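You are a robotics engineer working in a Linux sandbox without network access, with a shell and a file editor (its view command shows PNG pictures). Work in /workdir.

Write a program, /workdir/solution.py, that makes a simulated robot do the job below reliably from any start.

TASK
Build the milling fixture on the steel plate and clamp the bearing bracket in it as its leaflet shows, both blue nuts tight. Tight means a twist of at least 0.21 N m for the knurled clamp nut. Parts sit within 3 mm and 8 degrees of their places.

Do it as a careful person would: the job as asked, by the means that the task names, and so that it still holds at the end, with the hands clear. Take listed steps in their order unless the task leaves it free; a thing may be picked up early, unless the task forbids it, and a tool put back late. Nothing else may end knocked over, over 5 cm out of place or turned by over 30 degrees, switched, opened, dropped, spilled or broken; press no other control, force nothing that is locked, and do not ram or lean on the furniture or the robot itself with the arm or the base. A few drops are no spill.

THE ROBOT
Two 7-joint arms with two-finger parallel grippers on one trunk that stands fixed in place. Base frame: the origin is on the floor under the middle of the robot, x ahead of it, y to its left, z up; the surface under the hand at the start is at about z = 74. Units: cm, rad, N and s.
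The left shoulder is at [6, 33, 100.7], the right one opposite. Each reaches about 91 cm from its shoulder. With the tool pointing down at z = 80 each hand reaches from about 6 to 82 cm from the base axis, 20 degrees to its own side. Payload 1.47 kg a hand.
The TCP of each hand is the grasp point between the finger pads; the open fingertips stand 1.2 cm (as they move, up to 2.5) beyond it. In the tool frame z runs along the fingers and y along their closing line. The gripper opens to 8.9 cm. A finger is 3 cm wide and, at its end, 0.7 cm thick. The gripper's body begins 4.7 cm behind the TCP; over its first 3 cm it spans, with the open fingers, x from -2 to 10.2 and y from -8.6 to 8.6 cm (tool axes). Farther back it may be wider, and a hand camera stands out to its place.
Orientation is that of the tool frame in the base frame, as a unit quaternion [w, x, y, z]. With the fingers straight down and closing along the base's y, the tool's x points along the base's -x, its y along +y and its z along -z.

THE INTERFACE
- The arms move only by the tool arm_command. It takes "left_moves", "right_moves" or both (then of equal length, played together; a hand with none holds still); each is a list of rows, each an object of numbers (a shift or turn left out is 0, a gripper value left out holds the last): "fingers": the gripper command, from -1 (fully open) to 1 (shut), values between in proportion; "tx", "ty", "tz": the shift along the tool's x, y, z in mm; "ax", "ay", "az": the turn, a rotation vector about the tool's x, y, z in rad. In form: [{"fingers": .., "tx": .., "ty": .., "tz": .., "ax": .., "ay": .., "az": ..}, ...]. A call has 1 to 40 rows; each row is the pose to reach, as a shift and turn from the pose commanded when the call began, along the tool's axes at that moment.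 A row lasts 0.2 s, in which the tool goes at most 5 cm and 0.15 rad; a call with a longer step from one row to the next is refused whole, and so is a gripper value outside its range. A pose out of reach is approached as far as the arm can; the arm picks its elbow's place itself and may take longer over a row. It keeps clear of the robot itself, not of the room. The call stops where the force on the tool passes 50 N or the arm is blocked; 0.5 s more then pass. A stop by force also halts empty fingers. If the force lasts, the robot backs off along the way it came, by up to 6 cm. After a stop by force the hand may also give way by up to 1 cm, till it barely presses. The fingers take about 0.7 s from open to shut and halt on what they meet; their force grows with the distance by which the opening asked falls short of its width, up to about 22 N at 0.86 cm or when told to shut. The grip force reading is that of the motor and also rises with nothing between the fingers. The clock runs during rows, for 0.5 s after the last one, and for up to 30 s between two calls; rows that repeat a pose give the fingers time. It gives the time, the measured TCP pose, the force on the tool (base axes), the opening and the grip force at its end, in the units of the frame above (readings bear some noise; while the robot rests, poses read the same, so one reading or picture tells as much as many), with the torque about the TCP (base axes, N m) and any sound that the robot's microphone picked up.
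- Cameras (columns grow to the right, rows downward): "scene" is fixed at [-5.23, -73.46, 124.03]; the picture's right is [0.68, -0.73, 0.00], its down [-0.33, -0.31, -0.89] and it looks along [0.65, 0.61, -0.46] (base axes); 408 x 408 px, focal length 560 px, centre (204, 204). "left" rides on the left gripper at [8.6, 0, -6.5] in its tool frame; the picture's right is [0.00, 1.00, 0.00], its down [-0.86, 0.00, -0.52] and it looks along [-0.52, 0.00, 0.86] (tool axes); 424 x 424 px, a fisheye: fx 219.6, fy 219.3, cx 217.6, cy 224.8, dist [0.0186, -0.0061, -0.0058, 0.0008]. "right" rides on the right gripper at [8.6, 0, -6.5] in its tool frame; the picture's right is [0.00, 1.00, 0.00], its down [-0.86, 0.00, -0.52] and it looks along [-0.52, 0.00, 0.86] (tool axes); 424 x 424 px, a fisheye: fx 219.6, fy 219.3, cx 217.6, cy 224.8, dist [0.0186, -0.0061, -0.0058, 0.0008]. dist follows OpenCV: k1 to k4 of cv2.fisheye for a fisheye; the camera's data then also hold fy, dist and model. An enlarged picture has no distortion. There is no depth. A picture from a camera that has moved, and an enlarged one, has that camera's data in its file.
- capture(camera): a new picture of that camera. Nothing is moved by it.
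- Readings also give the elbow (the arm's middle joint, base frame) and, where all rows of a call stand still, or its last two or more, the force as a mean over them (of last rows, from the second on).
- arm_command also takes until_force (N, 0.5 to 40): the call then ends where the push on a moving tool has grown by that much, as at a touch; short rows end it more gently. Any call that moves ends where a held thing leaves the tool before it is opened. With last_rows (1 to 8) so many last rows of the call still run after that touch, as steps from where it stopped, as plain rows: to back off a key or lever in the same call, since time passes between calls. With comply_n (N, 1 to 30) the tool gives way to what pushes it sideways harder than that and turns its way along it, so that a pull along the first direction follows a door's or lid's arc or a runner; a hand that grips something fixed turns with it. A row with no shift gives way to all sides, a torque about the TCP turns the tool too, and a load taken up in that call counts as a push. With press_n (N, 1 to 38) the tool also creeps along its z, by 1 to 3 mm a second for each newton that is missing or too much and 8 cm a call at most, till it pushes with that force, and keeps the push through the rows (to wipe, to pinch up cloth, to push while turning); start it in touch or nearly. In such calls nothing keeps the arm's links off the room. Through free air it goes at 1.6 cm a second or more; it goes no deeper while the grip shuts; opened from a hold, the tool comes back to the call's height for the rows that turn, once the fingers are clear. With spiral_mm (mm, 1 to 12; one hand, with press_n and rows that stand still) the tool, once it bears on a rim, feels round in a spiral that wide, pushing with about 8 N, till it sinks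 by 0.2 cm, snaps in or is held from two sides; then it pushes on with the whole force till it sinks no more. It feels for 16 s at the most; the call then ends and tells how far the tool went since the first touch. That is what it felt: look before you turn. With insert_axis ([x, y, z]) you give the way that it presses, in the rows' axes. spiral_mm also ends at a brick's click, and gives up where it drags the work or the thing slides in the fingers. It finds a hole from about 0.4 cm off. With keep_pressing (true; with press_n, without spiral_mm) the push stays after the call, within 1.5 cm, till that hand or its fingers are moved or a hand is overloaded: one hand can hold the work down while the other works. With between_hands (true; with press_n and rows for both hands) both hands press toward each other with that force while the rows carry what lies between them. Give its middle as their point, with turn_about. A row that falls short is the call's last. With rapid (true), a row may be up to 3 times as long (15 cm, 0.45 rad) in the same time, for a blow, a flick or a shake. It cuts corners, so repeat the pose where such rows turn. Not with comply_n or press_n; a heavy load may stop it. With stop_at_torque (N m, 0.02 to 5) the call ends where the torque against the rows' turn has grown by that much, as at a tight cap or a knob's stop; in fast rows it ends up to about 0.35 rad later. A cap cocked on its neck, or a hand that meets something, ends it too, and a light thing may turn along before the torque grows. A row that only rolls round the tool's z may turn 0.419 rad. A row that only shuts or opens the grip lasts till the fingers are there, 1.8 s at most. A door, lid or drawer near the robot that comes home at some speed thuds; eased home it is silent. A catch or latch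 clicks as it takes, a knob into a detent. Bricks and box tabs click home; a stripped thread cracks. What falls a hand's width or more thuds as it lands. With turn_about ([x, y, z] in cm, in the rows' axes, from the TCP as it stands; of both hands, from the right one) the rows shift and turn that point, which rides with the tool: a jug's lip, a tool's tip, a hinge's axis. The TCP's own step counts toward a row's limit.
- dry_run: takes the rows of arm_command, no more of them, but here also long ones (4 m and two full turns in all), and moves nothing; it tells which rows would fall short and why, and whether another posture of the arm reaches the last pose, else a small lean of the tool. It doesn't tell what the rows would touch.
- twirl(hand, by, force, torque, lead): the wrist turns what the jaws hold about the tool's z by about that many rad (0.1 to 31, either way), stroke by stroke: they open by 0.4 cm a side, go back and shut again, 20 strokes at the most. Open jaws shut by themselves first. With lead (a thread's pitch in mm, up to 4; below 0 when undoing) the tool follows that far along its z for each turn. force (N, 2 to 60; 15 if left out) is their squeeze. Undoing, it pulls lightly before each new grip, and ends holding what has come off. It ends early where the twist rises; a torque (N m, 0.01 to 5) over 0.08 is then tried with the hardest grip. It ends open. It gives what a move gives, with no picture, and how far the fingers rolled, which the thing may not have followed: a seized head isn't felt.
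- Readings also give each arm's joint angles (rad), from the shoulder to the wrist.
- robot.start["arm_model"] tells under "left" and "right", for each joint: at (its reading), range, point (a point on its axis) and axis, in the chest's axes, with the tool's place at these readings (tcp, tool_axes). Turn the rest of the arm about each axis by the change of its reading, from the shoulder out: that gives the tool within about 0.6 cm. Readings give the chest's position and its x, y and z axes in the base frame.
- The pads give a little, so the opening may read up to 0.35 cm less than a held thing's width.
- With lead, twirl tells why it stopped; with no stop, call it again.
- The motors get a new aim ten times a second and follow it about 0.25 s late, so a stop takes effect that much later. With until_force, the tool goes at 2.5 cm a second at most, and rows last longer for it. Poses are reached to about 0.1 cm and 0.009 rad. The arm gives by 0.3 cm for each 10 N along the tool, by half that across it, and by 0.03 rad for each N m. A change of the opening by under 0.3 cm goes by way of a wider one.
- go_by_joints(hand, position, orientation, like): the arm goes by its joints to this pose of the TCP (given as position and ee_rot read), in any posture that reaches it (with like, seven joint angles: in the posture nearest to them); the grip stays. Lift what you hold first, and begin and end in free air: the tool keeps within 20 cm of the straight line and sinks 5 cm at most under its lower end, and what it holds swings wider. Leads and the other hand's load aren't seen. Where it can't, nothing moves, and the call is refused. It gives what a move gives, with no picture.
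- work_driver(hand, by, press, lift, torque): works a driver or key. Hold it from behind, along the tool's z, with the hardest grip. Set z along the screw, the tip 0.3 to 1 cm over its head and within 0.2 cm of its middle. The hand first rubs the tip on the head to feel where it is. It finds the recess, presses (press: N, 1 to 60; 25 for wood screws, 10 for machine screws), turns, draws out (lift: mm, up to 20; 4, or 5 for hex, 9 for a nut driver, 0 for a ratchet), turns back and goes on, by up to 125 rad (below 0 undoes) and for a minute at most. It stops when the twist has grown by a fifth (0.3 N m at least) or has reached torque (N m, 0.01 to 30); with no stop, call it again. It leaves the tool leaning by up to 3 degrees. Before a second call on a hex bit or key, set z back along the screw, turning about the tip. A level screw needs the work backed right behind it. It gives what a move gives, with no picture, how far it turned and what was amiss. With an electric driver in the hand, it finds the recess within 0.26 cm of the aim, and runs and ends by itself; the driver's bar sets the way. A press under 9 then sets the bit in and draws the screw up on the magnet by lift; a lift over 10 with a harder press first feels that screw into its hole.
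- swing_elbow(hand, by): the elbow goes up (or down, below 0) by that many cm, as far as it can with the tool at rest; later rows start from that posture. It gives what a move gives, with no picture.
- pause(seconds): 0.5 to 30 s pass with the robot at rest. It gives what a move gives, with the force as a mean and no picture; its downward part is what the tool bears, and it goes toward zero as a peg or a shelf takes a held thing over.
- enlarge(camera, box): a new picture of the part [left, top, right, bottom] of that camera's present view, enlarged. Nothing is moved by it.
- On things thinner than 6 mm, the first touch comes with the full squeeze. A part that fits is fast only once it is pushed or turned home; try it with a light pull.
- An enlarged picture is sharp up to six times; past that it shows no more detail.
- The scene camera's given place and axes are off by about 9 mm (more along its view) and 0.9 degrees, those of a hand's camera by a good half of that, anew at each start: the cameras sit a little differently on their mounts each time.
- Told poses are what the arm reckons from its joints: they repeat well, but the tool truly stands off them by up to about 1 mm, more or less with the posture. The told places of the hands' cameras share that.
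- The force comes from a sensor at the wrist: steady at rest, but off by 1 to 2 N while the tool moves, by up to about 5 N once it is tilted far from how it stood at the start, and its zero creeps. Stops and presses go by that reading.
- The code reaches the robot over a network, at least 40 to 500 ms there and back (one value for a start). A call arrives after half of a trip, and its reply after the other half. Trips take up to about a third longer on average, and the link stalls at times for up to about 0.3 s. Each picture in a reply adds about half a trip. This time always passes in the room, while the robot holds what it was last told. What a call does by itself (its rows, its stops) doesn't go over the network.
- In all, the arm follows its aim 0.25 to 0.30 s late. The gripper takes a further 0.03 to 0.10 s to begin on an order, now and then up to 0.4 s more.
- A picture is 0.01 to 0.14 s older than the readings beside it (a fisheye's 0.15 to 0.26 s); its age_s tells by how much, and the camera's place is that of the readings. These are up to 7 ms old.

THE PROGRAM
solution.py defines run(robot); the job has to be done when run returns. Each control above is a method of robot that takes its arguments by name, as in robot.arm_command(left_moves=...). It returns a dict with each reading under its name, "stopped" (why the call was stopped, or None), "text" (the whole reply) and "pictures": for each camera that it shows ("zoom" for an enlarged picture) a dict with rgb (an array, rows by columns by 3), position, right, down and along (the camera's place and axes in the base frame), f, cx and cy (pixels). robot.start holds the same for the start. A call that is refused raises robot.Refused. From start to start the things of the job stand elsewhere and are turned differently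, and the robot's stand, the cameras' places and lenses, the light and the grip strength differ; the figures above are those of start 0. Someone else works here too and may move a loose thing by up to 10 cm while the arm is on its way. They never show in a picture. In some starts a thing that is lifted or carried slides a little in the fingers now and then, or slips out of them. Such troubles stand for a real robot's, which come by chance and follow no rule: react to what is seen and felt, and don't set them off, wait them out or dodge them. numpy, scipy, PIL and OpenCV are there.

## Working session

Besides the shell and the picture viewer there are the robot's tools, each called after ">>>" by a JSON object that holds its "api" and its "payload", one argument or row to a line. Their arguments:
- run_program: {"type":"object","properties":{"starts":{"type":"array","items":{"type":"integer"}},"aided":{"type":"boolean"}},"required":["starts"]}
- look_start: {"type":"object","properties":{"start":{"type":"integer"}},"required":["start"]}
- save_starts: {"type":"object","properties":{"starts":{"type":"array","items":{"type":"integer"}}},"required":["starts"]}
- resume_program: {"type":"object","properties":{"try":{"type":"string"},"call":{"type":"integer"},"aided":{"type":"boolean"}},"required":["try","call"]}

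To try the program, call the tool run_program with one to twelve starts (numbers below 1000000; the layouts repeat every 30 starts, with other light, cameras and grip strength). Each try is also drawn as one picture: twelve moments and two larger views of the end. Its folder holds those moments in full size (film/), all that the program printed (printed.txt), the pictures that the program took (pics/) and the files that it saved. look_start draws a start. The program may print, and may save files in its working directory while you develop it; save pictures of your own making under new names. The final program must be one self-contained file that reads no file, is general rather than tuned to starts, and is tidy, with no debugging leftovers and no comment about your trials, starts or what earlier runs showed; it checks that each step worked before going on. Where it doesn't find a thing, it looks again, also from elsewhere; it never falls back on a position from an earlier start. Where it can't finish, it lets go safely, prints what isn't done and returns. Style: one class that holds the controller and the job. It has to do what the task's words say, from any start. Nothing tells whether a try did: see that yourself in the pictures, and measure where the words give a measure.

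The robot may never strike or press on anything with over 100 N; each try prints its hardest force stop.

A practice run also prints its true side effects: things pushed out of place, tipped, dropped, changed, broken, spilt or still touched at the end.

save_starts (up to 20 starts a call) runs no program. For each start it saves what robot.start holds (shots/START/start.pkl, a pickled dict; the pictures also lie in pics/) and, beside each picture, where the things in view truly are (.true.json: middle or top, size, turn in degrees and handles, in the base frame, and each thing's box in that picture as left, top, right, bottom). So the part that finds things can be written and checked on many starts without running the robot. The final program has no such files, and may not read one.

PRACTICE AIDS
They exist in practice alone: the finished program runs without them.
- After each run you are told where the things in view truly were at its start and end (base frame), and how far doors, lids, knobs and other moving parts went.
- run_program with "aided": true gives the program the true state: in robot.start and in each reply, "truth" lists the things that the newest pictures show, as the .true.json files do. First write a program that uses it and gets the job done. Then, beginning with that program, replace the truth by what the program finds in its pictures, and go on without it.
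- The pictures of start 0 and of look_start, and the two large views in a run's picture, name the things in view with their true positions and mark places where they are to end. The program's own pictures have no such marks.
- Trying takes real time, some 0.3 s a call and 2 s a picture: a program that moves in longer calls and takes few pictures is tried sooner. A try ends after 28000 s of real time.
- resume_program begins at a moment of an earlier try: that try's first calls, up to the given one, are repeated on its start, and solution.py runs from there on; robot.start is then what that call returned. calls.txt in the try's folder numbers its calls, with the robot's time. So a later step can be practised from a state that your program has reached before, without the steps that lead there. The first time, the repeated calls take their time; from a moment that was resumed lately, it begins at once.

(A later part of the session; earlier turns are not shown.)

```bash
cd /workdir; cat dev/src/a_geometry.py
```

```text
"""Builds the milling fixture on the steel plate and clamps the bearing bracket in it.

The hand cameras are calibrated on the plate, and every part is found by fitting a model of its edges to pictures.
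Grasps are chosen against a height map of the bench; a part that cannot go straight to its place is set down and
taken again. Lengths are in cm. A pose is a 4 x 4 matrix; a course is a tool pose as (x, y, z, heading, pitch, roll).
The plate's frame has its origin in the middle of the plate's top, x to the right and y away from the robot.
"""
from itertools import permutations, product
from types import SimpleNamespace as Record

import cv2
import numpy as np
from scipy.spatial.transform import Rotation

cv2.setNumThreads(1)


# ---------------------------------------------------------------- geometry

UP = np.array([0.0, 0.0, 1.0])
TOOL_DOWN = np.diag([1.0, -1.0, -1.0])


def turn(x=0.0, y=0.0, z=0.0):
    return cv2.Rodrigues(np.array([x, y, z], float))[0]


def frame(origin=(0, 0, 0), axes=np.eye(3)):
    pose = np.eye(4)
    pose[:3, :3], pose[:3, 3] = axes, origin
    return pose


def apply(pose, points):
    return np.asarray(points, float) @ pose[:3, :3].T + pose[:3, 3]


def invert(pose):
    return frame(-pose[:3, 3] @ pose[:3, :3], pose[:3, :3].T)


def nudge(step):
    return frame(step[:3], turn(*step[3:]))


def raised(pose, height):
    return frame(height * UP) @ pose


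def apart(a, b):
    return np.linalg.norm(a[:3, 3] - b[:3, 3])


def slant(pose):
    return np.arccos(np.clip(pose[2, 2], -1, 1))


def tool_pose(course):
    return frame(course[:3], turn(z=course[3]) @ turn(y=-course[4]) @ turn(x=course[5]) @ TOOL_DOWN)


def course_of(tool, near_heading):
    heading, pitch, roll = Rotation.from_matrix(tool[:3, :3] @ TOOL_DOWN).as_euler("ZYX")
    heading += 2 * np.pi * round((near_heading - heading) / (2 * np.pi))
    return np.r_[tool[:3, 3], heading, -pitch, roll]


def subdivide(courses, shift, angle):
    """The courses after the first, with enough between them that no step is longer than shift or angle."""
    steps = []
    for a, b in zip(courses, courses[1:]):
        heading, pitch, roll = np.abs(b - a)[3:]
        count = np.ceil(max(np.linalg.norm((b - a)[:3]) / shift, np.hypot(heading + roll, pitch) / angle, 1))
        steps += list(np.linspace(a, b, int(count) + 1)[1:])
    return steps


def lattice(*axes):
    return np.array(list(product(*axes)), float)


def spaced(low, high, spacing):
    return np.linspace(low, high, int(np.ceil((high - low) / spacing - 1e-6)) + 1)


def box_skin(xs, ys, zs, spacing):
    points = lattice(*(spaced(*sorted(limits), spacing) for limits in (xs, ys, zs)))
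    return points[((points == points.min(0)) | (points == points.max(0))).any(1)]


def leanings(degrees, count):
    """Axes tilted by each of the angles, toward up to count sides."""
    return [turn(z=side) @ turn(y=tilt) for tilt in np.radians(degrees)
            for side in np.linspace(0, 2 * np.pi, max(1, round(count * np.sin(tilt))), endpoint=False)]


# ---------------------------------------------------------------- shapes
# A shape has edges (points with their tangents), convex pieces and a test for what lies inside it.
# A turned shape also has flanks: its profile, from which the outline for any eye is worked out.

def ring(centre, radius, spacing):
    angle = np.linspace(0, 2 * np.pi, max(8, int(2 * np.pi * radius / spacing)), endpoint=False)
    cos, sin, zero = np.cos(angle), np.sin(angle), np.zeros_like(angle)
    return np.c_[centre + radius * np.c_[cos, sin, zero], -sin, cos, zero]


def line(start, end, spacing):
    way = np.subtract(end, start)
    length = np.linalg.norm(way)
    count = max(1, round(length / spacing))
    share = (np.arange(count)[:, None] + 0.5) / count
    return np.c_[start + share * way, np.tile(way / length, (count, 1))]


def turned(profile, bore=0.0, spacing=0.12):
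    """A shape from (radius, height) pairs listed upward."""
    radii, heights = np.array(profile, float).T
    rings = [ring((0, 0, z), r, spacing) for r, z in profile]
    bores = [ring((0, 0, z), bore, spacing) for z in heights[[0, -1]] if bore]
    flanks = [line((r0, 0, z0), (r1, 0, z1), spacing)
              for (r0, z0), (r1, z1) in zip(profile, profile[1:]) if z1 - z0 > 0.2]

    def inside(points):
        radius = np.hypot(points[..., 0], points[..., 1])
        return (radius >= bore) & (radius < np.interp(points[..., 2], heights, radii, 0, 0))

    return Record(edges=np.vstack(rings + bores), flanks=np.vstack(flanks), inside=inside,
                  pieces=[np.vstack(pair)[:, :3] for pair in zip(rings, rings[1:])])


def blocks(prisms, holes, spacing=0.2):
    """A shape from prisms (anticlockwise x, z corners; half width) and rims of holes (x, y, z, radius)."""
    edges = [ring(hole[:3], hole[3], 0.6 * spacing) for hole in holes]
    walls = []
    for corners, half in prisms:
        planes = [(0, 1, 0, half), (0, -1, 0, half)]
        for (x0, z0), (x1, z1) in zip(corners, corners[1:] + corners[:1]):
            edges += [line((x0, y, z0), (x1, y, z1), spacing) for y in (-half, half)]
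            edges.append(line((x0, -half, z0), (x0, half, z0), spacing))
            planes.append((z0 - z1, 0, x1 - x0, x0 * z1 - x1 * z0))
        walls.append(np.array(planes))

    def inside(points):
        flat = points.reshape(-1, 3).T
        return np.any([(planes[:, :3] @ flat > -planes[:, 3:]).all(0) for planes in walls], 0).reshape(points.shape[:-1])

    return Record(edges=np.vstack(edges), flanks=None, inside=inside,
                  pieces=[np.array([(x, y, z) for x, z in corners for y in (-half, half)]) for corners, half in prisms])


def rectangle(half, bottom, top):
    return [(-half, bottom), (half, bottom), (half, top), (-half, top)]


def edges_facing(shape, eye):
    """The edges and outlines of a shape that show from an eye in the shape's own frame."""
    edges = shape.edges
    if shape.flanks is not None:
        r, z, dr, dz = shape.flanks[:, [0, 2, 3, 5]].T
        cos = (r + (eye[2] - z) * dr / dz) / max(np.hypot(*eye[:2]), 1e-6)
        r, z, dr, dz, cos = (a[np.abs(cos) < 1] for a in (r + 0.003, z, dr, dz, cos))
        for side in (-1, 1):
            angle = np.arctan2(eye[1], eye[0]) + side * np.arccos(cos)
            x, y = np.cos(angle), np.sin(angle)
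            edges = np.vstack([edges, np.c_[r * x, r * y, z, dr * x, dr * y, dz]])
    rays = eye - edges[:, :3]
    rays /= np.linalg.norm(rays, axis=1, keepdims=True)
    steps = 0.05 + 4.5 * np.linspace(0, 1, 16) ** 2
    return edges[~shape.inside(edges[:, None, :3] + rays[:, None] * steps[:, None]).any(1)]


# ---------------------------------------------------------------- the robot

SHOULDERS = {"right": np.array([6, -33, 100.7]), "left": np.array([6, 33, 100.7])}
PARKED = {"right": np.array([34, -48, 98, 0, 0, 0.0]), "left": np.array([34, 48, 98, 0, 0, 0.0])}
FULL_OPENING = 8.88
WRIST_LENGTH, WRIST_OFFSET, ARM_LENGTH = 24.7, 7.6, 64.4
CAMERA = frame((8.6, 0, -6.5), turn(y=-0.545) @ turn(z=np.pi / 2))


def fingertip(width):
    """How far the fingertips stand beyond the TCP at this opening."""
    return np.sqrt(5.5 ** 2 - (width / 2 - 0.9) ** 2) - 3.0


def finger_boxes(width):
    tip, face = fingertip(width), width / 2
    return [box for side in (-1, 1) for box in (
        ((-1.5, 1.5), (side * face, side * (face + 0.7)), (tip - 4.0, tip)),
        ((-0.8, 0.8), (side * (face + 0.7), side * (face + 1.25)), (tip - 4.5, tip - 0.9)))]


def hand_points(width):
    """Points on the fingers, and sparser ones on the rest of the hand, in the tool's frame."""
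    tip = fingertip(width)
    fingers = np.vstack([box_skin(*box, 0.55) for box in finger_boxes(width)])
    fingers[(np.abs(fingers[:, 0]) == 1.5) & (fingers[:, 2] == tip)] *= [0.92, 1, 1 - 0.12 / tip]
    span = min(8.6, 5.2 + width / 2)
    body = np.vstack([box_skin((-1.3, 1.3), (-span, span), (tip - 7.1, tip - 4.5), 1.35),
                      box_skin((-3.3, 3.3), (-4.9, 4.9), (-12, -4.7), 2.5),
                      box_skin((-5.6, -2.5), (-1.8, 1.8), (-13, -7.3), 1.9),
                      box_skin((4.5, 9.6), (-2, 2), (-8, -5.6), 2.1),
                      lattice([11.4], (-2, 0, 2), (-8.6, -10.5)),
                      lattice((-4, 0, 4), (-4, 0, 4), (-16, -22, -28))])
    return fingers, body


def arm_strain(hand, tools, swing_limit=2.6, slack=0.0):
    """A cost for each tool pose that grows toward the limits of the arm, and is infinite beyond them."""
    pointing = tools[:, :3, 2]
    wrist = tools[:, :3, 3] - WRIST_LENGTH * pointing - SHOULDERS[hand]
    along = (wrist * pointing).sum(1)
    across = np.linalg.norm(wrist - along[:, None] * pointing, axis=1)
    stretch = np.hypot(across - WRIST_OFFSET, along)
    swing = np.arccos(np.clip((wrist * tools[:, :3, 0]).sum(1) / across, -1, 1))
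    tilt = np.arccos(np.clip(-pointing[:, 2], -1, 1))
    possible = (stretch < ARM_LENGTH + slack) & (wrist[:, 0] > 12) & (across > 15) & (swing <= swing_limit) & (tilt < 1.2 + slack)
    return np.where(possible, 1.2 * tilt ** 2 + 0.05 * swing ** 3 + 0.8 * np.exp(stretch - ARM_LENGTH), np.inf)


# ---------------------------------------------------------------- the kit

PLATE_TOP = 76.8
TABLE, BOARD, RACK = -2.8, -2.0, -0.4
STUDS, STUD_TOP = [(-7.4, 0), (7.4, 0)], 5.1
PAD_HOLES = [(-4, 1.7), (-4, -1.7), (4, 0)]
PIN_HOLES = [(1.2, 1.8), (-1.2, -1.8)]
POST_HOLES = [(-10.6, 0), (10.6, 0)]
SPARE_HOLES = list(product((-10.6, -4, 4, 10.6), (-5, 5)))
PLATE = blocks([(rectangle(12.75, BOARD, 0), 6.76)],
               [(x, y, 0, 0.555) for x, y in PAD_HOLES + PIN_HOLES + POST_HOLES + SPARE_HOLES], 0.35)
PLATE.edges = PLATE.edges[PLATE.edges[:, 2] > -1e-6]
BOARD_BLOCK = lattice((-33.8, 33.8), (-19.8, 9.8), (TABLE, BOARD))
RACK_BLOCK = lattice((-31.5, -17.5), (-11.5, 4.5), (BOARD, RACK))
LABEL_BLOCK = lattice((-5.2, 5.2), (-7, -5.3), (BOARD, 0))
LETTERING = lattice((-6.6, 6.6), (-19.4, -17.4), [BOARD])
NEXT_BENCH = lattice((-66, -47), (-25, 45), (TABLE, 3))
UPRIGHTS = [ring((x, y, top), radius, 0.1)[:, :3] for places, radius, top in (
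    (STUDS, 0.4, STUD_TOP), (STUDS, 0.75, 0.7), ([(18, -7), (23.5, -7)], 0.7, -1.2)) for x, y in places]


def list_grasps(shape, faces):
    """Tool poses in a part's frame that hold it by one of its pairs of faces (width, heading, x range, z range)."""
    grasps = []
    for width, heading, xs, zs in faces:
        contact = lattice(spaced(*xs, 0.1), [0], spaced(*zs, 0.1))
        middle = contact.mean(0)
        share = 0.1 if shape.flanks is not None else 0.006
        hand = np.vstack(hand_points(width + 0.2))
        for pitch, aside, depth in product(np.radians(np.arange(-180, 180, 10)), (0, -0.6, 0.6, -1.1, 1.1),
                                           (0.15, 0.35, 0.55, 0.8, 1.1)):
            axes = turn(y=-pitch) @ TOOL_DOWN
            tool = frame(middle - axes @ [aside, 0, fingertip(width) - depth], axes)
            x, _, z = apply(invert(tool), contact).T
            cover = np.clip(np.minimum(1.5 - np.abs(x), fingertip(width) - z) / 0.5, 0, 1).sum() * share
            tool = frame(axes=turn(z=heading)) @ tool
            if cover > 0.4 * min(zs[1] - zs[0], 1.2) and not shape.inside(apply(tool, hand)).any():
                grasps.append((tool, width, 0.6 / min(cover, 1.4) + 0.35 * abs(aside) + (width > 7)))
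    return Record(**dict(zip(("tools", "widths", "costs"), map(np.array, zip(*grasps)))))


def kind_of_part(name, shape, colour, area, faces, places, entry, turns, symmetry=24, gap=0.0, steepest=1.2):
    """places: (x, y, z, heading) on the plate; entry: how far above its place the part first meets its mate;
    turns: the attitudes in which it may be found; gap: how far above its place it is let go;
    steepest: how far the tool may lean there."""
    points = np.vstack(shape.pieces)
    return Record(name=name, shape=shape, colour=colour, area=area, grasps=list_grasps(shape, faces),
                  places=[frame(place[:3], turn(z=place[3])) for place in places], entry=entry, turns=turns,
                  spins=np.array([frame(axes=turn(z=2 * np.pi * i / symmetry)) for i in range(symmetry)]),
                  gap=gap, steepest=steepest, round=shape.flanks is not None, points=points,
                  radius=np.linalg.norm(points, axis=1).max())


def make_kit():
    """The kinds of part, in the order of the leaflet."""
    def peg(length, profile):
        return turned([(r, z - length / 2) for r, z in [(0.35, 0), (0.5, 0.15), (0.5, 1.2)] + profile])

    def at(holes, height):
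        return [(x, y, height, 0) for x, y in holes]

    def lying_flat(headings, leans):
        return [turn(z=heading) @ turn(*lean) for heading in np.radians(headings) for lean in leans]

    tumbled = leanings((0, 75, 90, 105, 180), 24)
    pad = peg(2.6, [(0.9, 1.2), (0.9, 2.5), (0.8, 2.6)])
    pin = peg(4.3, [(0.75, 1.2), (0.75, 2.4), (0.49, 2.4), (0.49, 3.82), (0.28, 4.3)])
    post = peg(4.3, [(1.0, 1.2), (1.0, 3.52), (0.4, 3.52), (0.4, 3.98), (0.27, 4.3)])
    bracket = blocks([(rectangle(5.2, -1.7, -0.78), 2.8), (rectangle(2.79, -0.78, 1.7), 0.96)],
                     [(x, y, -0.78, 0.56) for x, y in PIN_HOLES] + [(x, 0, 1.7, 0.48) for x in (-1.6, 0, 1.6)])
    strap = blocks([([(-3.95, -0.6), (3.95, -0.6), (3.95, -0.1), (2.28, 0.6), (-3.95, 0.6)], 1.2)],
                   lattice((-2.88, 0.35), [0], (-0.6, 0.6), [0.49]))
    washer = turned([(1.08, -0.3), (1.08, 0.3)], 0.49, 0.08)
    nut = turned([(1.0, -0.9), (1.0, -0.41), (1.44, -0.28), (1.44, 0.76), (1.36, 0.9)], 0.41)
    axis = (0, 0)
    return [
        kind_of_part("rest pad", pad, "gold", 2.5, [(1.8, 0, axis, (-0.1, 1.2))], at(PAD_HOLES, 0.1), 1.2, tumbled),
        kind_of_part("locating pin", pin, "steel", 1.0, [(1.5, 0, axis, (-0.95, 0.25)), (1.0, 0, axis, (0.3, 1.6))],
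                     at(PIN_HOLES, 0.95), 1.2, tumbled),
        kind_of_part("heel post", post, "red", 3.0, [(2.0, 0, axis, (-0.95, 1.35))], at(POST_HOLES, 0.95), 1.2, tumbled),
        kind_of_part("bearing bracket", bracket, "steel", 50,
                     [(1.92, 0, (-2.7, 2.7), (-0.3, 1.7)), (5.58, np.pi / 2, (-0.9, 0.9), (-0.3, 1.7))],
                     [(0, 0, 3.1, 0)], 1.7, lying_flat(range(0, 180, 4), [(0, 0)]), symmetry=2),
        kind_of_part("clamping strap", strap, "black", 17,
                     [(2.4, heading, (-2.4, 2.0), (-0.6, 0.6)) for heading in (0, np.pi)],
                     [(-7.75, 0, 2.92, 0), (7.75, 0, 2.92, np.pi)], 2.8,
                     lying_flat(range(0, 360, 6), [(0, 0), (0.35, 0), (-0.35, 0)]), symmetry=1),
        kind_of_part("thick washer", washer, "steel", 3.0, [(2.1, 0, axis, (-0.3, 0.3))], at(STUDS, 3.82), 1.6,
                     leanings((0, 20), 16), gap=0.5),
        kind_of_part("clamp nut", nut, "blue", 5.0, [(2.8, 0, axis, (-0.3, 0.8))], at(STUDS, 5.02), 1.0,
                     leanings((0, 28, 60, 90, 120, 180), 16), steepest=0.55)]
```

```bash
cd /workdir; cat dev/src/b_vision.py
```

```text
# ---------------------------------------------------------------- pictures

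def make_view(picture, tool, width, mount, white):
    """A picture with its camera's pose and its field of edge directions, scaled by the picture's own noise."""
    rgb = picture["rgb"]
    smooth = cv2.GaussianBlur(rgb.astype(np.float32), (0, 0), 1.1)
    gx, gy = (cv2.Sobel(smooth, -1, *order, scale=1 / 8) for order in ((1, 0), (0, 1)))
    xx, yy, xy = ((a * b).sum(2) for a, b in ((gx, gx), (gy, gy), (gx, gy)))
    noise = np.float32(np.percentile((xx + yy)[::3, ::3], 35) + 0.03)
    u, _, vt = np.linalg.svd(np.array([picture["right"], picture["down"], picture["along"]]).T)
    told = frame(picture["position"], u @ vt)
    return Record(rgb=smooth / np.float32(white), grain=np.dstack([xx - yy, 2 * xy]) / noise, told=told,
                  pose=told @ mount, f=picture["f"], centre=np.array([picture["cx"], picture["cy"]]) - 0.5,
                  tool=tool, width=width)


def to_pixels(view, points, camera=None):
    camera = view.pose if camera is None else camera
    local = (points - camera[:3, 3]) @ camera[:3, :3]
    return view.centre + view.f * local[..., :2] / np.maximum(local[..., 2:], 0.1)


def sample(image, pixels):
    return cv2.remap(image, pixels.astype(np.float32), None, cv2.INTER_LINEAR)


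def overhead(view, middle, radius, size=480):
    """The view as if its camera looked straight down, cut to what lies within radius of a point."""
    pose = frame(view.pose[:3, 3], TOOL_DOWN)
    x, y, depth = apply(invert(pose), middle)
    f = size * depth / (2 * radius)
    centre = size / 2 - f * np.array([x, y]) / depth
    rays = np.dstack([*((np.mgrid[:size, :size][::-1] - centre[:, None, None] + 0.5) / f), np.ones((size, size))])
    pixels = to_pixels(view, apply(pose, 50 * rays)).astype(np.float32)
    picture = dict(rgb=cv2.remap(view.rgb, pixels, None, cv2.INTER_LINEAR, borderMode=cv2.BORDER_REFLECT), f=f, cx=centre[0],
                   cy=centre[1], position=pose[:3, 3], right=pose[:3, 0], down=pose[:3, 1], along=pose[:3, 2])
    return make_view(picture, view.tool, view.width, np.eye(4), np.ones(3))


def colour_mask(view, colour):
    red, green, blue = np.moveaxis(view.rgb + 4, -1, 0)
    redness, blueness = np.log(red / green), np.log(blue / green)
    neutral = (redness > -0.13) & (redness < 0.13) & (blueness > -0.2) & (blueness < 0.22)
    dark = (green < 0.68 * np.median(green)) & (blueness > 0.01)
    return {"gold": (blueness < -0.42) & (redness < 0.5), "red": redness > 0.5, "blue": blueness > 0.25,
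            "black": neutral & dark, "steel": neutral & ~dark, "grey": neutral, "glare": neutral & (green > 225)}[colour]


def silhouette(view, pieces, grow=0):
    mask = np.zeros(view.rgb.shape[:2], np.uint8)
    for piece in pieces:
        cv2.fillConvexPoly(mask, cv2.convexHull(np.clip(to_pixels(view, piece), -9999, 9999).astype(np.int32)), 1)
    return cv2.dilate(mask, np.ones((2 * grow + 1,) * 2, np.uint8)) > 0


def behind_fingers(view, points):
    local = apply(invert(view.tool), np.vstack([points, view.pose[:3, 3]]))
    starts, rays = local[:-1, None], local[-1] - local[:-1, None] + 1e-9
    boxes = np.sort(finger_boxes(view.width + 0.1)) + [[-0.15, 0.15], [0, 0], [-3, 0.15]]
    crossings = np.sort((boxes - starts[..., None]) / rays[..., None])
    return (np.maximum(crossings[..., 0].max(2), 0) < np.minimum(crossings[..., 1].min(2), 1)).any(1)


def outline(view, shape, pose):
    """The visible edge points of a shape, with their pixels and their normals in the picture."""
    edges = edges_facing(shape, apply(invert(pose), view.pose[:3, 3]))
    points = apply(pose, edges[:, :3])
    pixels = to_pixels(view, points)
    along = to_pixels(view, apply(pose, edges[:, :3] + 0.01 * edges[:, 3:])) - pixels
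    length = np.linalg.norm(along, axis=1) + 1e-9
    keep = (pixels > 4).all(1) & (pixels < np.array(view.rgb.shape[1::-1]) - 5).all(1)
    keep &= (length > 0.3 * np.median(length)) & ~behind_fingers(view, points)
    return edges[keep, :3], pixels[keep], along[keep, ::-1] * [-1, 1] / length[keep, None]


def match(view, shape, pose, reach):
    """For each edge point of the shape, the likeliest edge of the picture within reach of it."""
    points, pixels, normals = outline(view, shape, pose)
    scale = view.f / apart(pose, view.pose)
    offset = weight = np.zeros(0)
    if len(points):
        span = max(2.5, reach * scale)
        steps = np.arange(-int(span) - 1, int(span) + 2)
        grain = sample(view.grain, pixels[:, None] + steps[:, None] * normals[:, None])
        nx, ny = normals.T[..., None]
        edge = np.sqrt(np.maximum(grain[..., 0] * (nx * nx - ny * ny) + grain[..., 1] * 2 * nx * ny, 0))
        low, mid, high = edge[:, :-2], edge[:, 1:-1], edge[:, 2:]
        clear = mid ** 2 / (mid ** 2 + 16) * ((mid > low) & (mid >= high))
        best = np.argmax(clear * mid ** 0.25 * np.exp(-(steps[1:-1] / span) ** 2), 1)
        low, mid, high, weight = (a[np.arange(len(best)), best] for a in (low, mid, high, clear))
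        offset = steps[best + 1] + np.clip(0.5 * (high - low) / np.maximum(2 * mid - low - high, 1e-6), -0.5, 0.5)
    return Record(view=view, points=points, found=pixels + offset[:, None] * normals, normals=normals,
                  weight=weight, offset=offset, scale=scale)


def misfit(matched, pose, camera=None):
    pixels = to_pixels(matched.view, apply(pose, matched.points), camera)
    return ((pixels - matched.found) * matched.normals).sum(1) / matched.scale


def solve(residuals, start, weight, tolerance, spread):
    """One step of robust least squares, for unknowns that are expected within spread of zero."""
    errors = residuals(start)
    slope = np.array([(residuals(start + step) - errors) / 1e-4 for step in 1e-4 * np.eye(len(start))]).T
    prior = np.diag(1 / np.square(spread))
    step = np.zeros(len(start))
    for _ in range(3):
        trust = weight / (1 + ((errors + slope @ step) / tolerance) ** 2) ** 2 / (2 * tolerance) ** 2
        step = -np.linalg.solve(slope.T @ (trust[:, None] * slope) + prior, slope.T @ (trust * errors) + prior @ start)
    return start + step


def fit(views, shape, pose, spread, reaches=(0.25, 0.2, 0.12, 0.08, 0.05), axes=np.eye(3)):
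    """The nearby pose that suits one or two views best. spread: the likely shifts along and turns about the axes.
    Two views may disagree by a small shift, as the arm knows its own place only so well."""
    pivot = frame(pose[:3, 3], axes)
    local = invert(pivot) @ pose
    sides = np.arange(len(views)) - (len(views) - 1) / 2

    def poses(values):
        return [frame(side * values[6:]) @ pivot @ nudge(values[:6]) @ local for side in sides]

    step = np.zeros(9)
    for reach in reaches:
        found = [match(view, shape, seen, reach) for view, seen in zip(views, poses(step))]
        step = solve(lambda values: np.concatenate(list(map(misfit, found, poses(values)))), step,
                     np.concatenate([m.weight for m in found]), max(reach / 2, 1.2 / found[0].scale), [*spread, 0.03, 0.03, 0.03])
    return pivot @ nudge(step[:6]) @ local


def support(views, shape, pose):
    """For each edge point in each view, from 0 to 1, how well the picture bears it out."""
    found = [match(view, shape, pose if len(views) == 1 else fit([view], shape, pose, [0.05] * 3 + [1e-4] * 3, (0.12, 0.07)), 0.05)
             for view in views]
    return np.concatenate([m.weight * np.exp(-0.5 * (m.offset / max(1.2, 0.03 * m.scale)) ** 2) for m in found] + [[0]])


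def likely_poses(views, shape, middle, turns, shifts, count, detail=14, floors=None):
    """The best shift from the middle for each of the turns, best first, by correlating edge directions.
    detail: pixels to a cm; floors: the heights between which the shape has to rest."""
    tables = []
    for view in views:
        shrink = min(1.0, detail * np.linalg.norm(middle - view.pose[:3, 3]) / view.f)
        field = view.grain / (np.linalg.norm(view.grain, axis=2, keepdims=True) + 16)
        field = cv2.resize(cv2.GaussianBlur(field, (0, 0), 0.9 / shrink), None, fx=shrink, fy=shrink,
                           interpolation=cv2.INTER_AREA)
        cells = np.rint((to_pixels(view, middle + shifts) + 0.5) * shrink - 0.5).astype(int)
        tables.append((view, shrink, cv2.split(field), *np.clip(cells, 0, np.array(field.shape[1::-1]) - 1).T))
    ranked = []
    for axes in turns:
        score = np.zeros(len(shifts))
        for view, shrink, fields, columns, rows in tables:
            _, pixels, normals = outline(view, shape, frame(middle, axes))
            cells = np.rint((pixels - to_pixels(view, middle)) * shrink).astype(int)
            half = np.abs(cells).max(initial=1)
            stamp = np.zeros((2, 2 * half + 1, 2 * half + 1), np.float32)
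            stamp[:, cells[:, 1] + half, cells[:, 0] + half] = normals[:, 0] ** 2 - normals[:, 1] ** 2, 2 * normals.prod(1)
            agreement = sum(cv2.filter2D(field, -1, layer, borderType=cv2.BORDER_CONSTANT)
                            for field, layer in zip(fields, stamp))
            score += agreement[rows, columns] / np.sqrt(np.square(stamp).sum() + 1)
        if floors is not None:
            bottom = middle[2] + shifts[:, 2] + (shape.edges[:, :3] @ axes[2]).min()
            score[(bottom < floors[0] - 0.25) | (bottom > floors[1] + 0.4)] = -np.inf
        ranked.append((score.max(), frame(middle + shifts[score.argmax()], axes)))
    return [pose for _, pose in sorted(ranked, key=lambda entry: -entry[0])[:count]]


def best_supported(views, shape, poses):
    return max(poses, key=lambda pose: (support(views, shape, pose) - 0.3).sum())


def shows(views, kind, pose):
    """Whether the views show a part of this kind at this pose, by its edges and by its colour."""
    pieces = [apply(pose, piece) for piece in kind.shape.pieces]
    colours = {"gold": ("gold", "glare"), "steel": ("grey",), "black": ("grey",)}.get(kind.colour, (kind.colour,))
    coloured = np.concatenate([np.any([colour_mask(view, colour) for colour in colours], 0)[silhouette(view, pieces)]
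                               for view in views] + [[0]])
    return support(views, kind.shape, pose).mean() > 0.33 and coloured.mean() > 0.15


def plate_in(view, plate, window, headings=(0,)):
    """The plate's pose by one view of a camera that is not yet calibrated, and how well the view supports it."""
    shifts = lattice(*[spaced(-window, window, 0.2)] * 2, [0])
    turns = [turn(z=heading) @ plate[:3, :3] for heading in headings]
    guesses = [likely_poses([view], PLATE, plate[:3, 3] + rise * UP, turns, shifts, 1, detail=5)[0] for rise in spaced(-1.6, 1.6, 0.8)]
    poses = [fit([view], PLATE, guess, [2, 2, 2, 0.03, 0.03, 0.1], (0.8, 0.6, 0.5, 0.3, 0.15, 0.08, 0.05)) for guess in guesses]
    pose = best_supported([view], PLATE, poses)
    return pose, support([view], PLATE, pose).mean()


def calibrate(views, plate):
    """From views of the plate by one hand: the plate's pose, and how that hand's camera truly sits."""
    seen = [(view, *plate_in(view, plate, 3.0)) for view in views]
    found = [match(view, PLATE, pose, 0.05) for view, pose, clarity in seen if clarity > 0.6]
    if len(found) < 3:
        raise RuntimeError("the plate did not show well enough")

    def poses(values):
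        return plate @ frame(values[6:9], turn(z=values[9])), nudge(values[:6])

    def residuals(values):
        pose, mount = poses(values)
        return np.concatenate([misfit(m, pose, m.view.told @ mount) for m in found])

    weight = np.concatenate([m.weight * (np.abs(m.offset) < 1.5) for m in found])
    values = np.zeros(10)
    for tolerance in (3, 0.5, 0.2, 0.2):
        values = solve(residuals, values, 10 * weight * tolerance ** 2, tolerance, [0.5] * 3 + [0.012] * 3 + [2, 2, 0.02, 0.1])
    return poses(values)


# ---------------------------------------------------------------- maps of the bench, in the plate's frame

CELL, MAP_CORNER, MAP_SHAPE = 0.15, np.array([-60.0, -39.0]), (500, 800)
MARGINS = [(0.15, 0.1), (0.45, 0.2), (0.75, 0.4), (1.5, 1.0)]
TALLEST_LOOSE = 2.4


def disc(radius):
    size = 2 * round(radius) + 1
    return cv2.getStructuringElement(cv2.MORPH_ELLIPSE, (size, size))


def map_points(height, stride):
    rows, columns = np.mgrid[:MAP_SHAPE[0]:stride, :MAP_SHAPE[1]:stride]
    return np.dstack([MAP_CORNER[0] + CELL * columns, MAP_CORNER[1] + CELL * rows, np.full(rows.shape, height)])


def map_cells(points):
    cells = np.clip(np.rint((points[..., :2] - MAP_CORNER) / CELL).astype(int), 0, np.array(MAP_SHAPE[::-1]) - 1)
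    return cells[..., 1], cells[..., 0]


def with_pieces(heights, pieces):
    heights = heights.copy()
    for piece in pieces:
        mask = np.zeros(MAP_SHAPE, np.uint8)
        cv2.fillConvexPoly(mask, cv2.convexHull(np.int32(map_cells(piece)[::-1]).T.copy()), 1)
        heights[(mask > 0) & (heights < piece[:, 2].max())] = piece[:, 2].max()
    return heights


def with_margins(heights):
    """The map grown sideways and upward by each of the margins. The last one also clears parts not yet seen."""
    layers = np.array([cv2.dilate(heights, disc(side / CELL)) + above for side, above in MARGINS])
    layers[-1] = np.maximum(layers[-1], TALLEST_LOOSE + 0.6)
    return layers


def collides(layers, tools, points, levels):
    """For each tool pose in the plate's frame, whether any of its points is under the map of that point's level."""
    hits = [np.zeros(0, bool)]
    for first in range(0, len(tools), 400):
        some = tools[first:first + 400]
        moved = points @ some[:, :3, :3].transpose(0, 2, 1) + some[:, None, :3, 3]
        hits.append((moved[..., 2] < layers[(levels, *map_cells(moved))]).any(1))
    return np.concatenate(hits)


def backdrop(views, plate):
    """The heights of the leaflet and the rag behind the board, rising from where the views show their front edges."""
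    points = map_points(TABLE, 1)
    heights = np.full(MAP_SHAPE, TABLE, np.float32)
    pixels = [to_pixels(view, apply(plate, points)) for view in views]
    for colour, slope, tallest in (("grey", 2.4, 27), ("red", 1.5, 3.2)):
        seen = np.any([sample(np.uint8(colour_mask(view, colour)), at) for view, at in zip(views, pixels)], 0)
        seen = np.uint8(seen & (points[..., 1] > 11) & (np.abs(points[..., 0]) < 44))
        seen = cv2.morphologyEx(cv2.morphologyEx(seen, cv2.MORPH_CLOSE, disc(2)), cv2.MORPH_OPEN, disc(1.6 / CELL))
        depth = CELL * np.cumsum(np.maximum.accumulate(seen), 0)
        heights = np.maximum(heights, TABLE + np.minimum(slope * depth, tallest))
    return heights.astype(np.float32)


def sightings(views, plate, kind, known, open_ground):
    """Places where the views show a patch of this kind's colour and size that is none of the known pieces."""
    stride = 2
    points = map_points(-0.6, stride)
    inner, outer = (disc((kind.radius + extra) / CELL / stride).astype(np.float32) for extra in (0, 1.2))
    pale = [apply(plate, PLATE.pieces[0]), apply(plate, RACK_BLOCK)]
    known = known + (pale if kind.colour == "steel" else [apply(plate, LABEL_BLOCK)])
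    score, density = np.zeros((2, *points.shape[:2]), np.float32)
    for view in views:
        mask = np.float32(colour_mask(view, kind.colour))
        if kind.colour == "gold":
            mask += 0.45 * colour_mask(view, "glare") * ~silhouette(view, pale, 3)
        if kind.colour == "steel":
            mask[silhouette(view, [apply(plate, LETTERING)])] *= 0.2
        fingers = [apply(view.tool, lattice(*box)) for box in finger_boxes(view.width)]
        mask[silhouette(view, known, 3) | silhouette(view, fingers, 20)] = 0
        pixels = to_pixels(view, apply(plate, points))
        seen = sample(cv2.blur(mask, (3, 3)), pixels) * open_ground[::stride, ::stride] * (CELL * stride) ** 2 / kind.area
        within, around = (cv2.filter2D(seen, -1, kernel, borderType=cv2.BORDER_CONSTANT) for kernel in (inner, outer))
        central = 1 - 0.3 * np.minimum(np.linalg.norm(pixels / mask.shape[::-1] - 0.5, axis=2), 1)
        alone = np.minimum(within, 1) * within / (2 * around - within + 0.01) * central
        better = alone > score
        score[better] = alone[better]
        density[better] = cv2.GaussianBlur(seen, (0, 0), 0.5 * kind.radius / CELL / stride)[better]
    found = []
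    while score.max() > 0.2 and len(found) < 12:
        distance = np.linalg.norm(points - points.reshape(-1, 3)[score.argmax()], axis=2)
        weight = (density * score)[distance < 0.8 * kind.radius] ** 4
        found.append((score.max(), np.average(points[distance < 0.8 * kind.radius], 0, weight + 1e-30)))
        score[distance < kind.radius + 0.8] = 0
    return found
```

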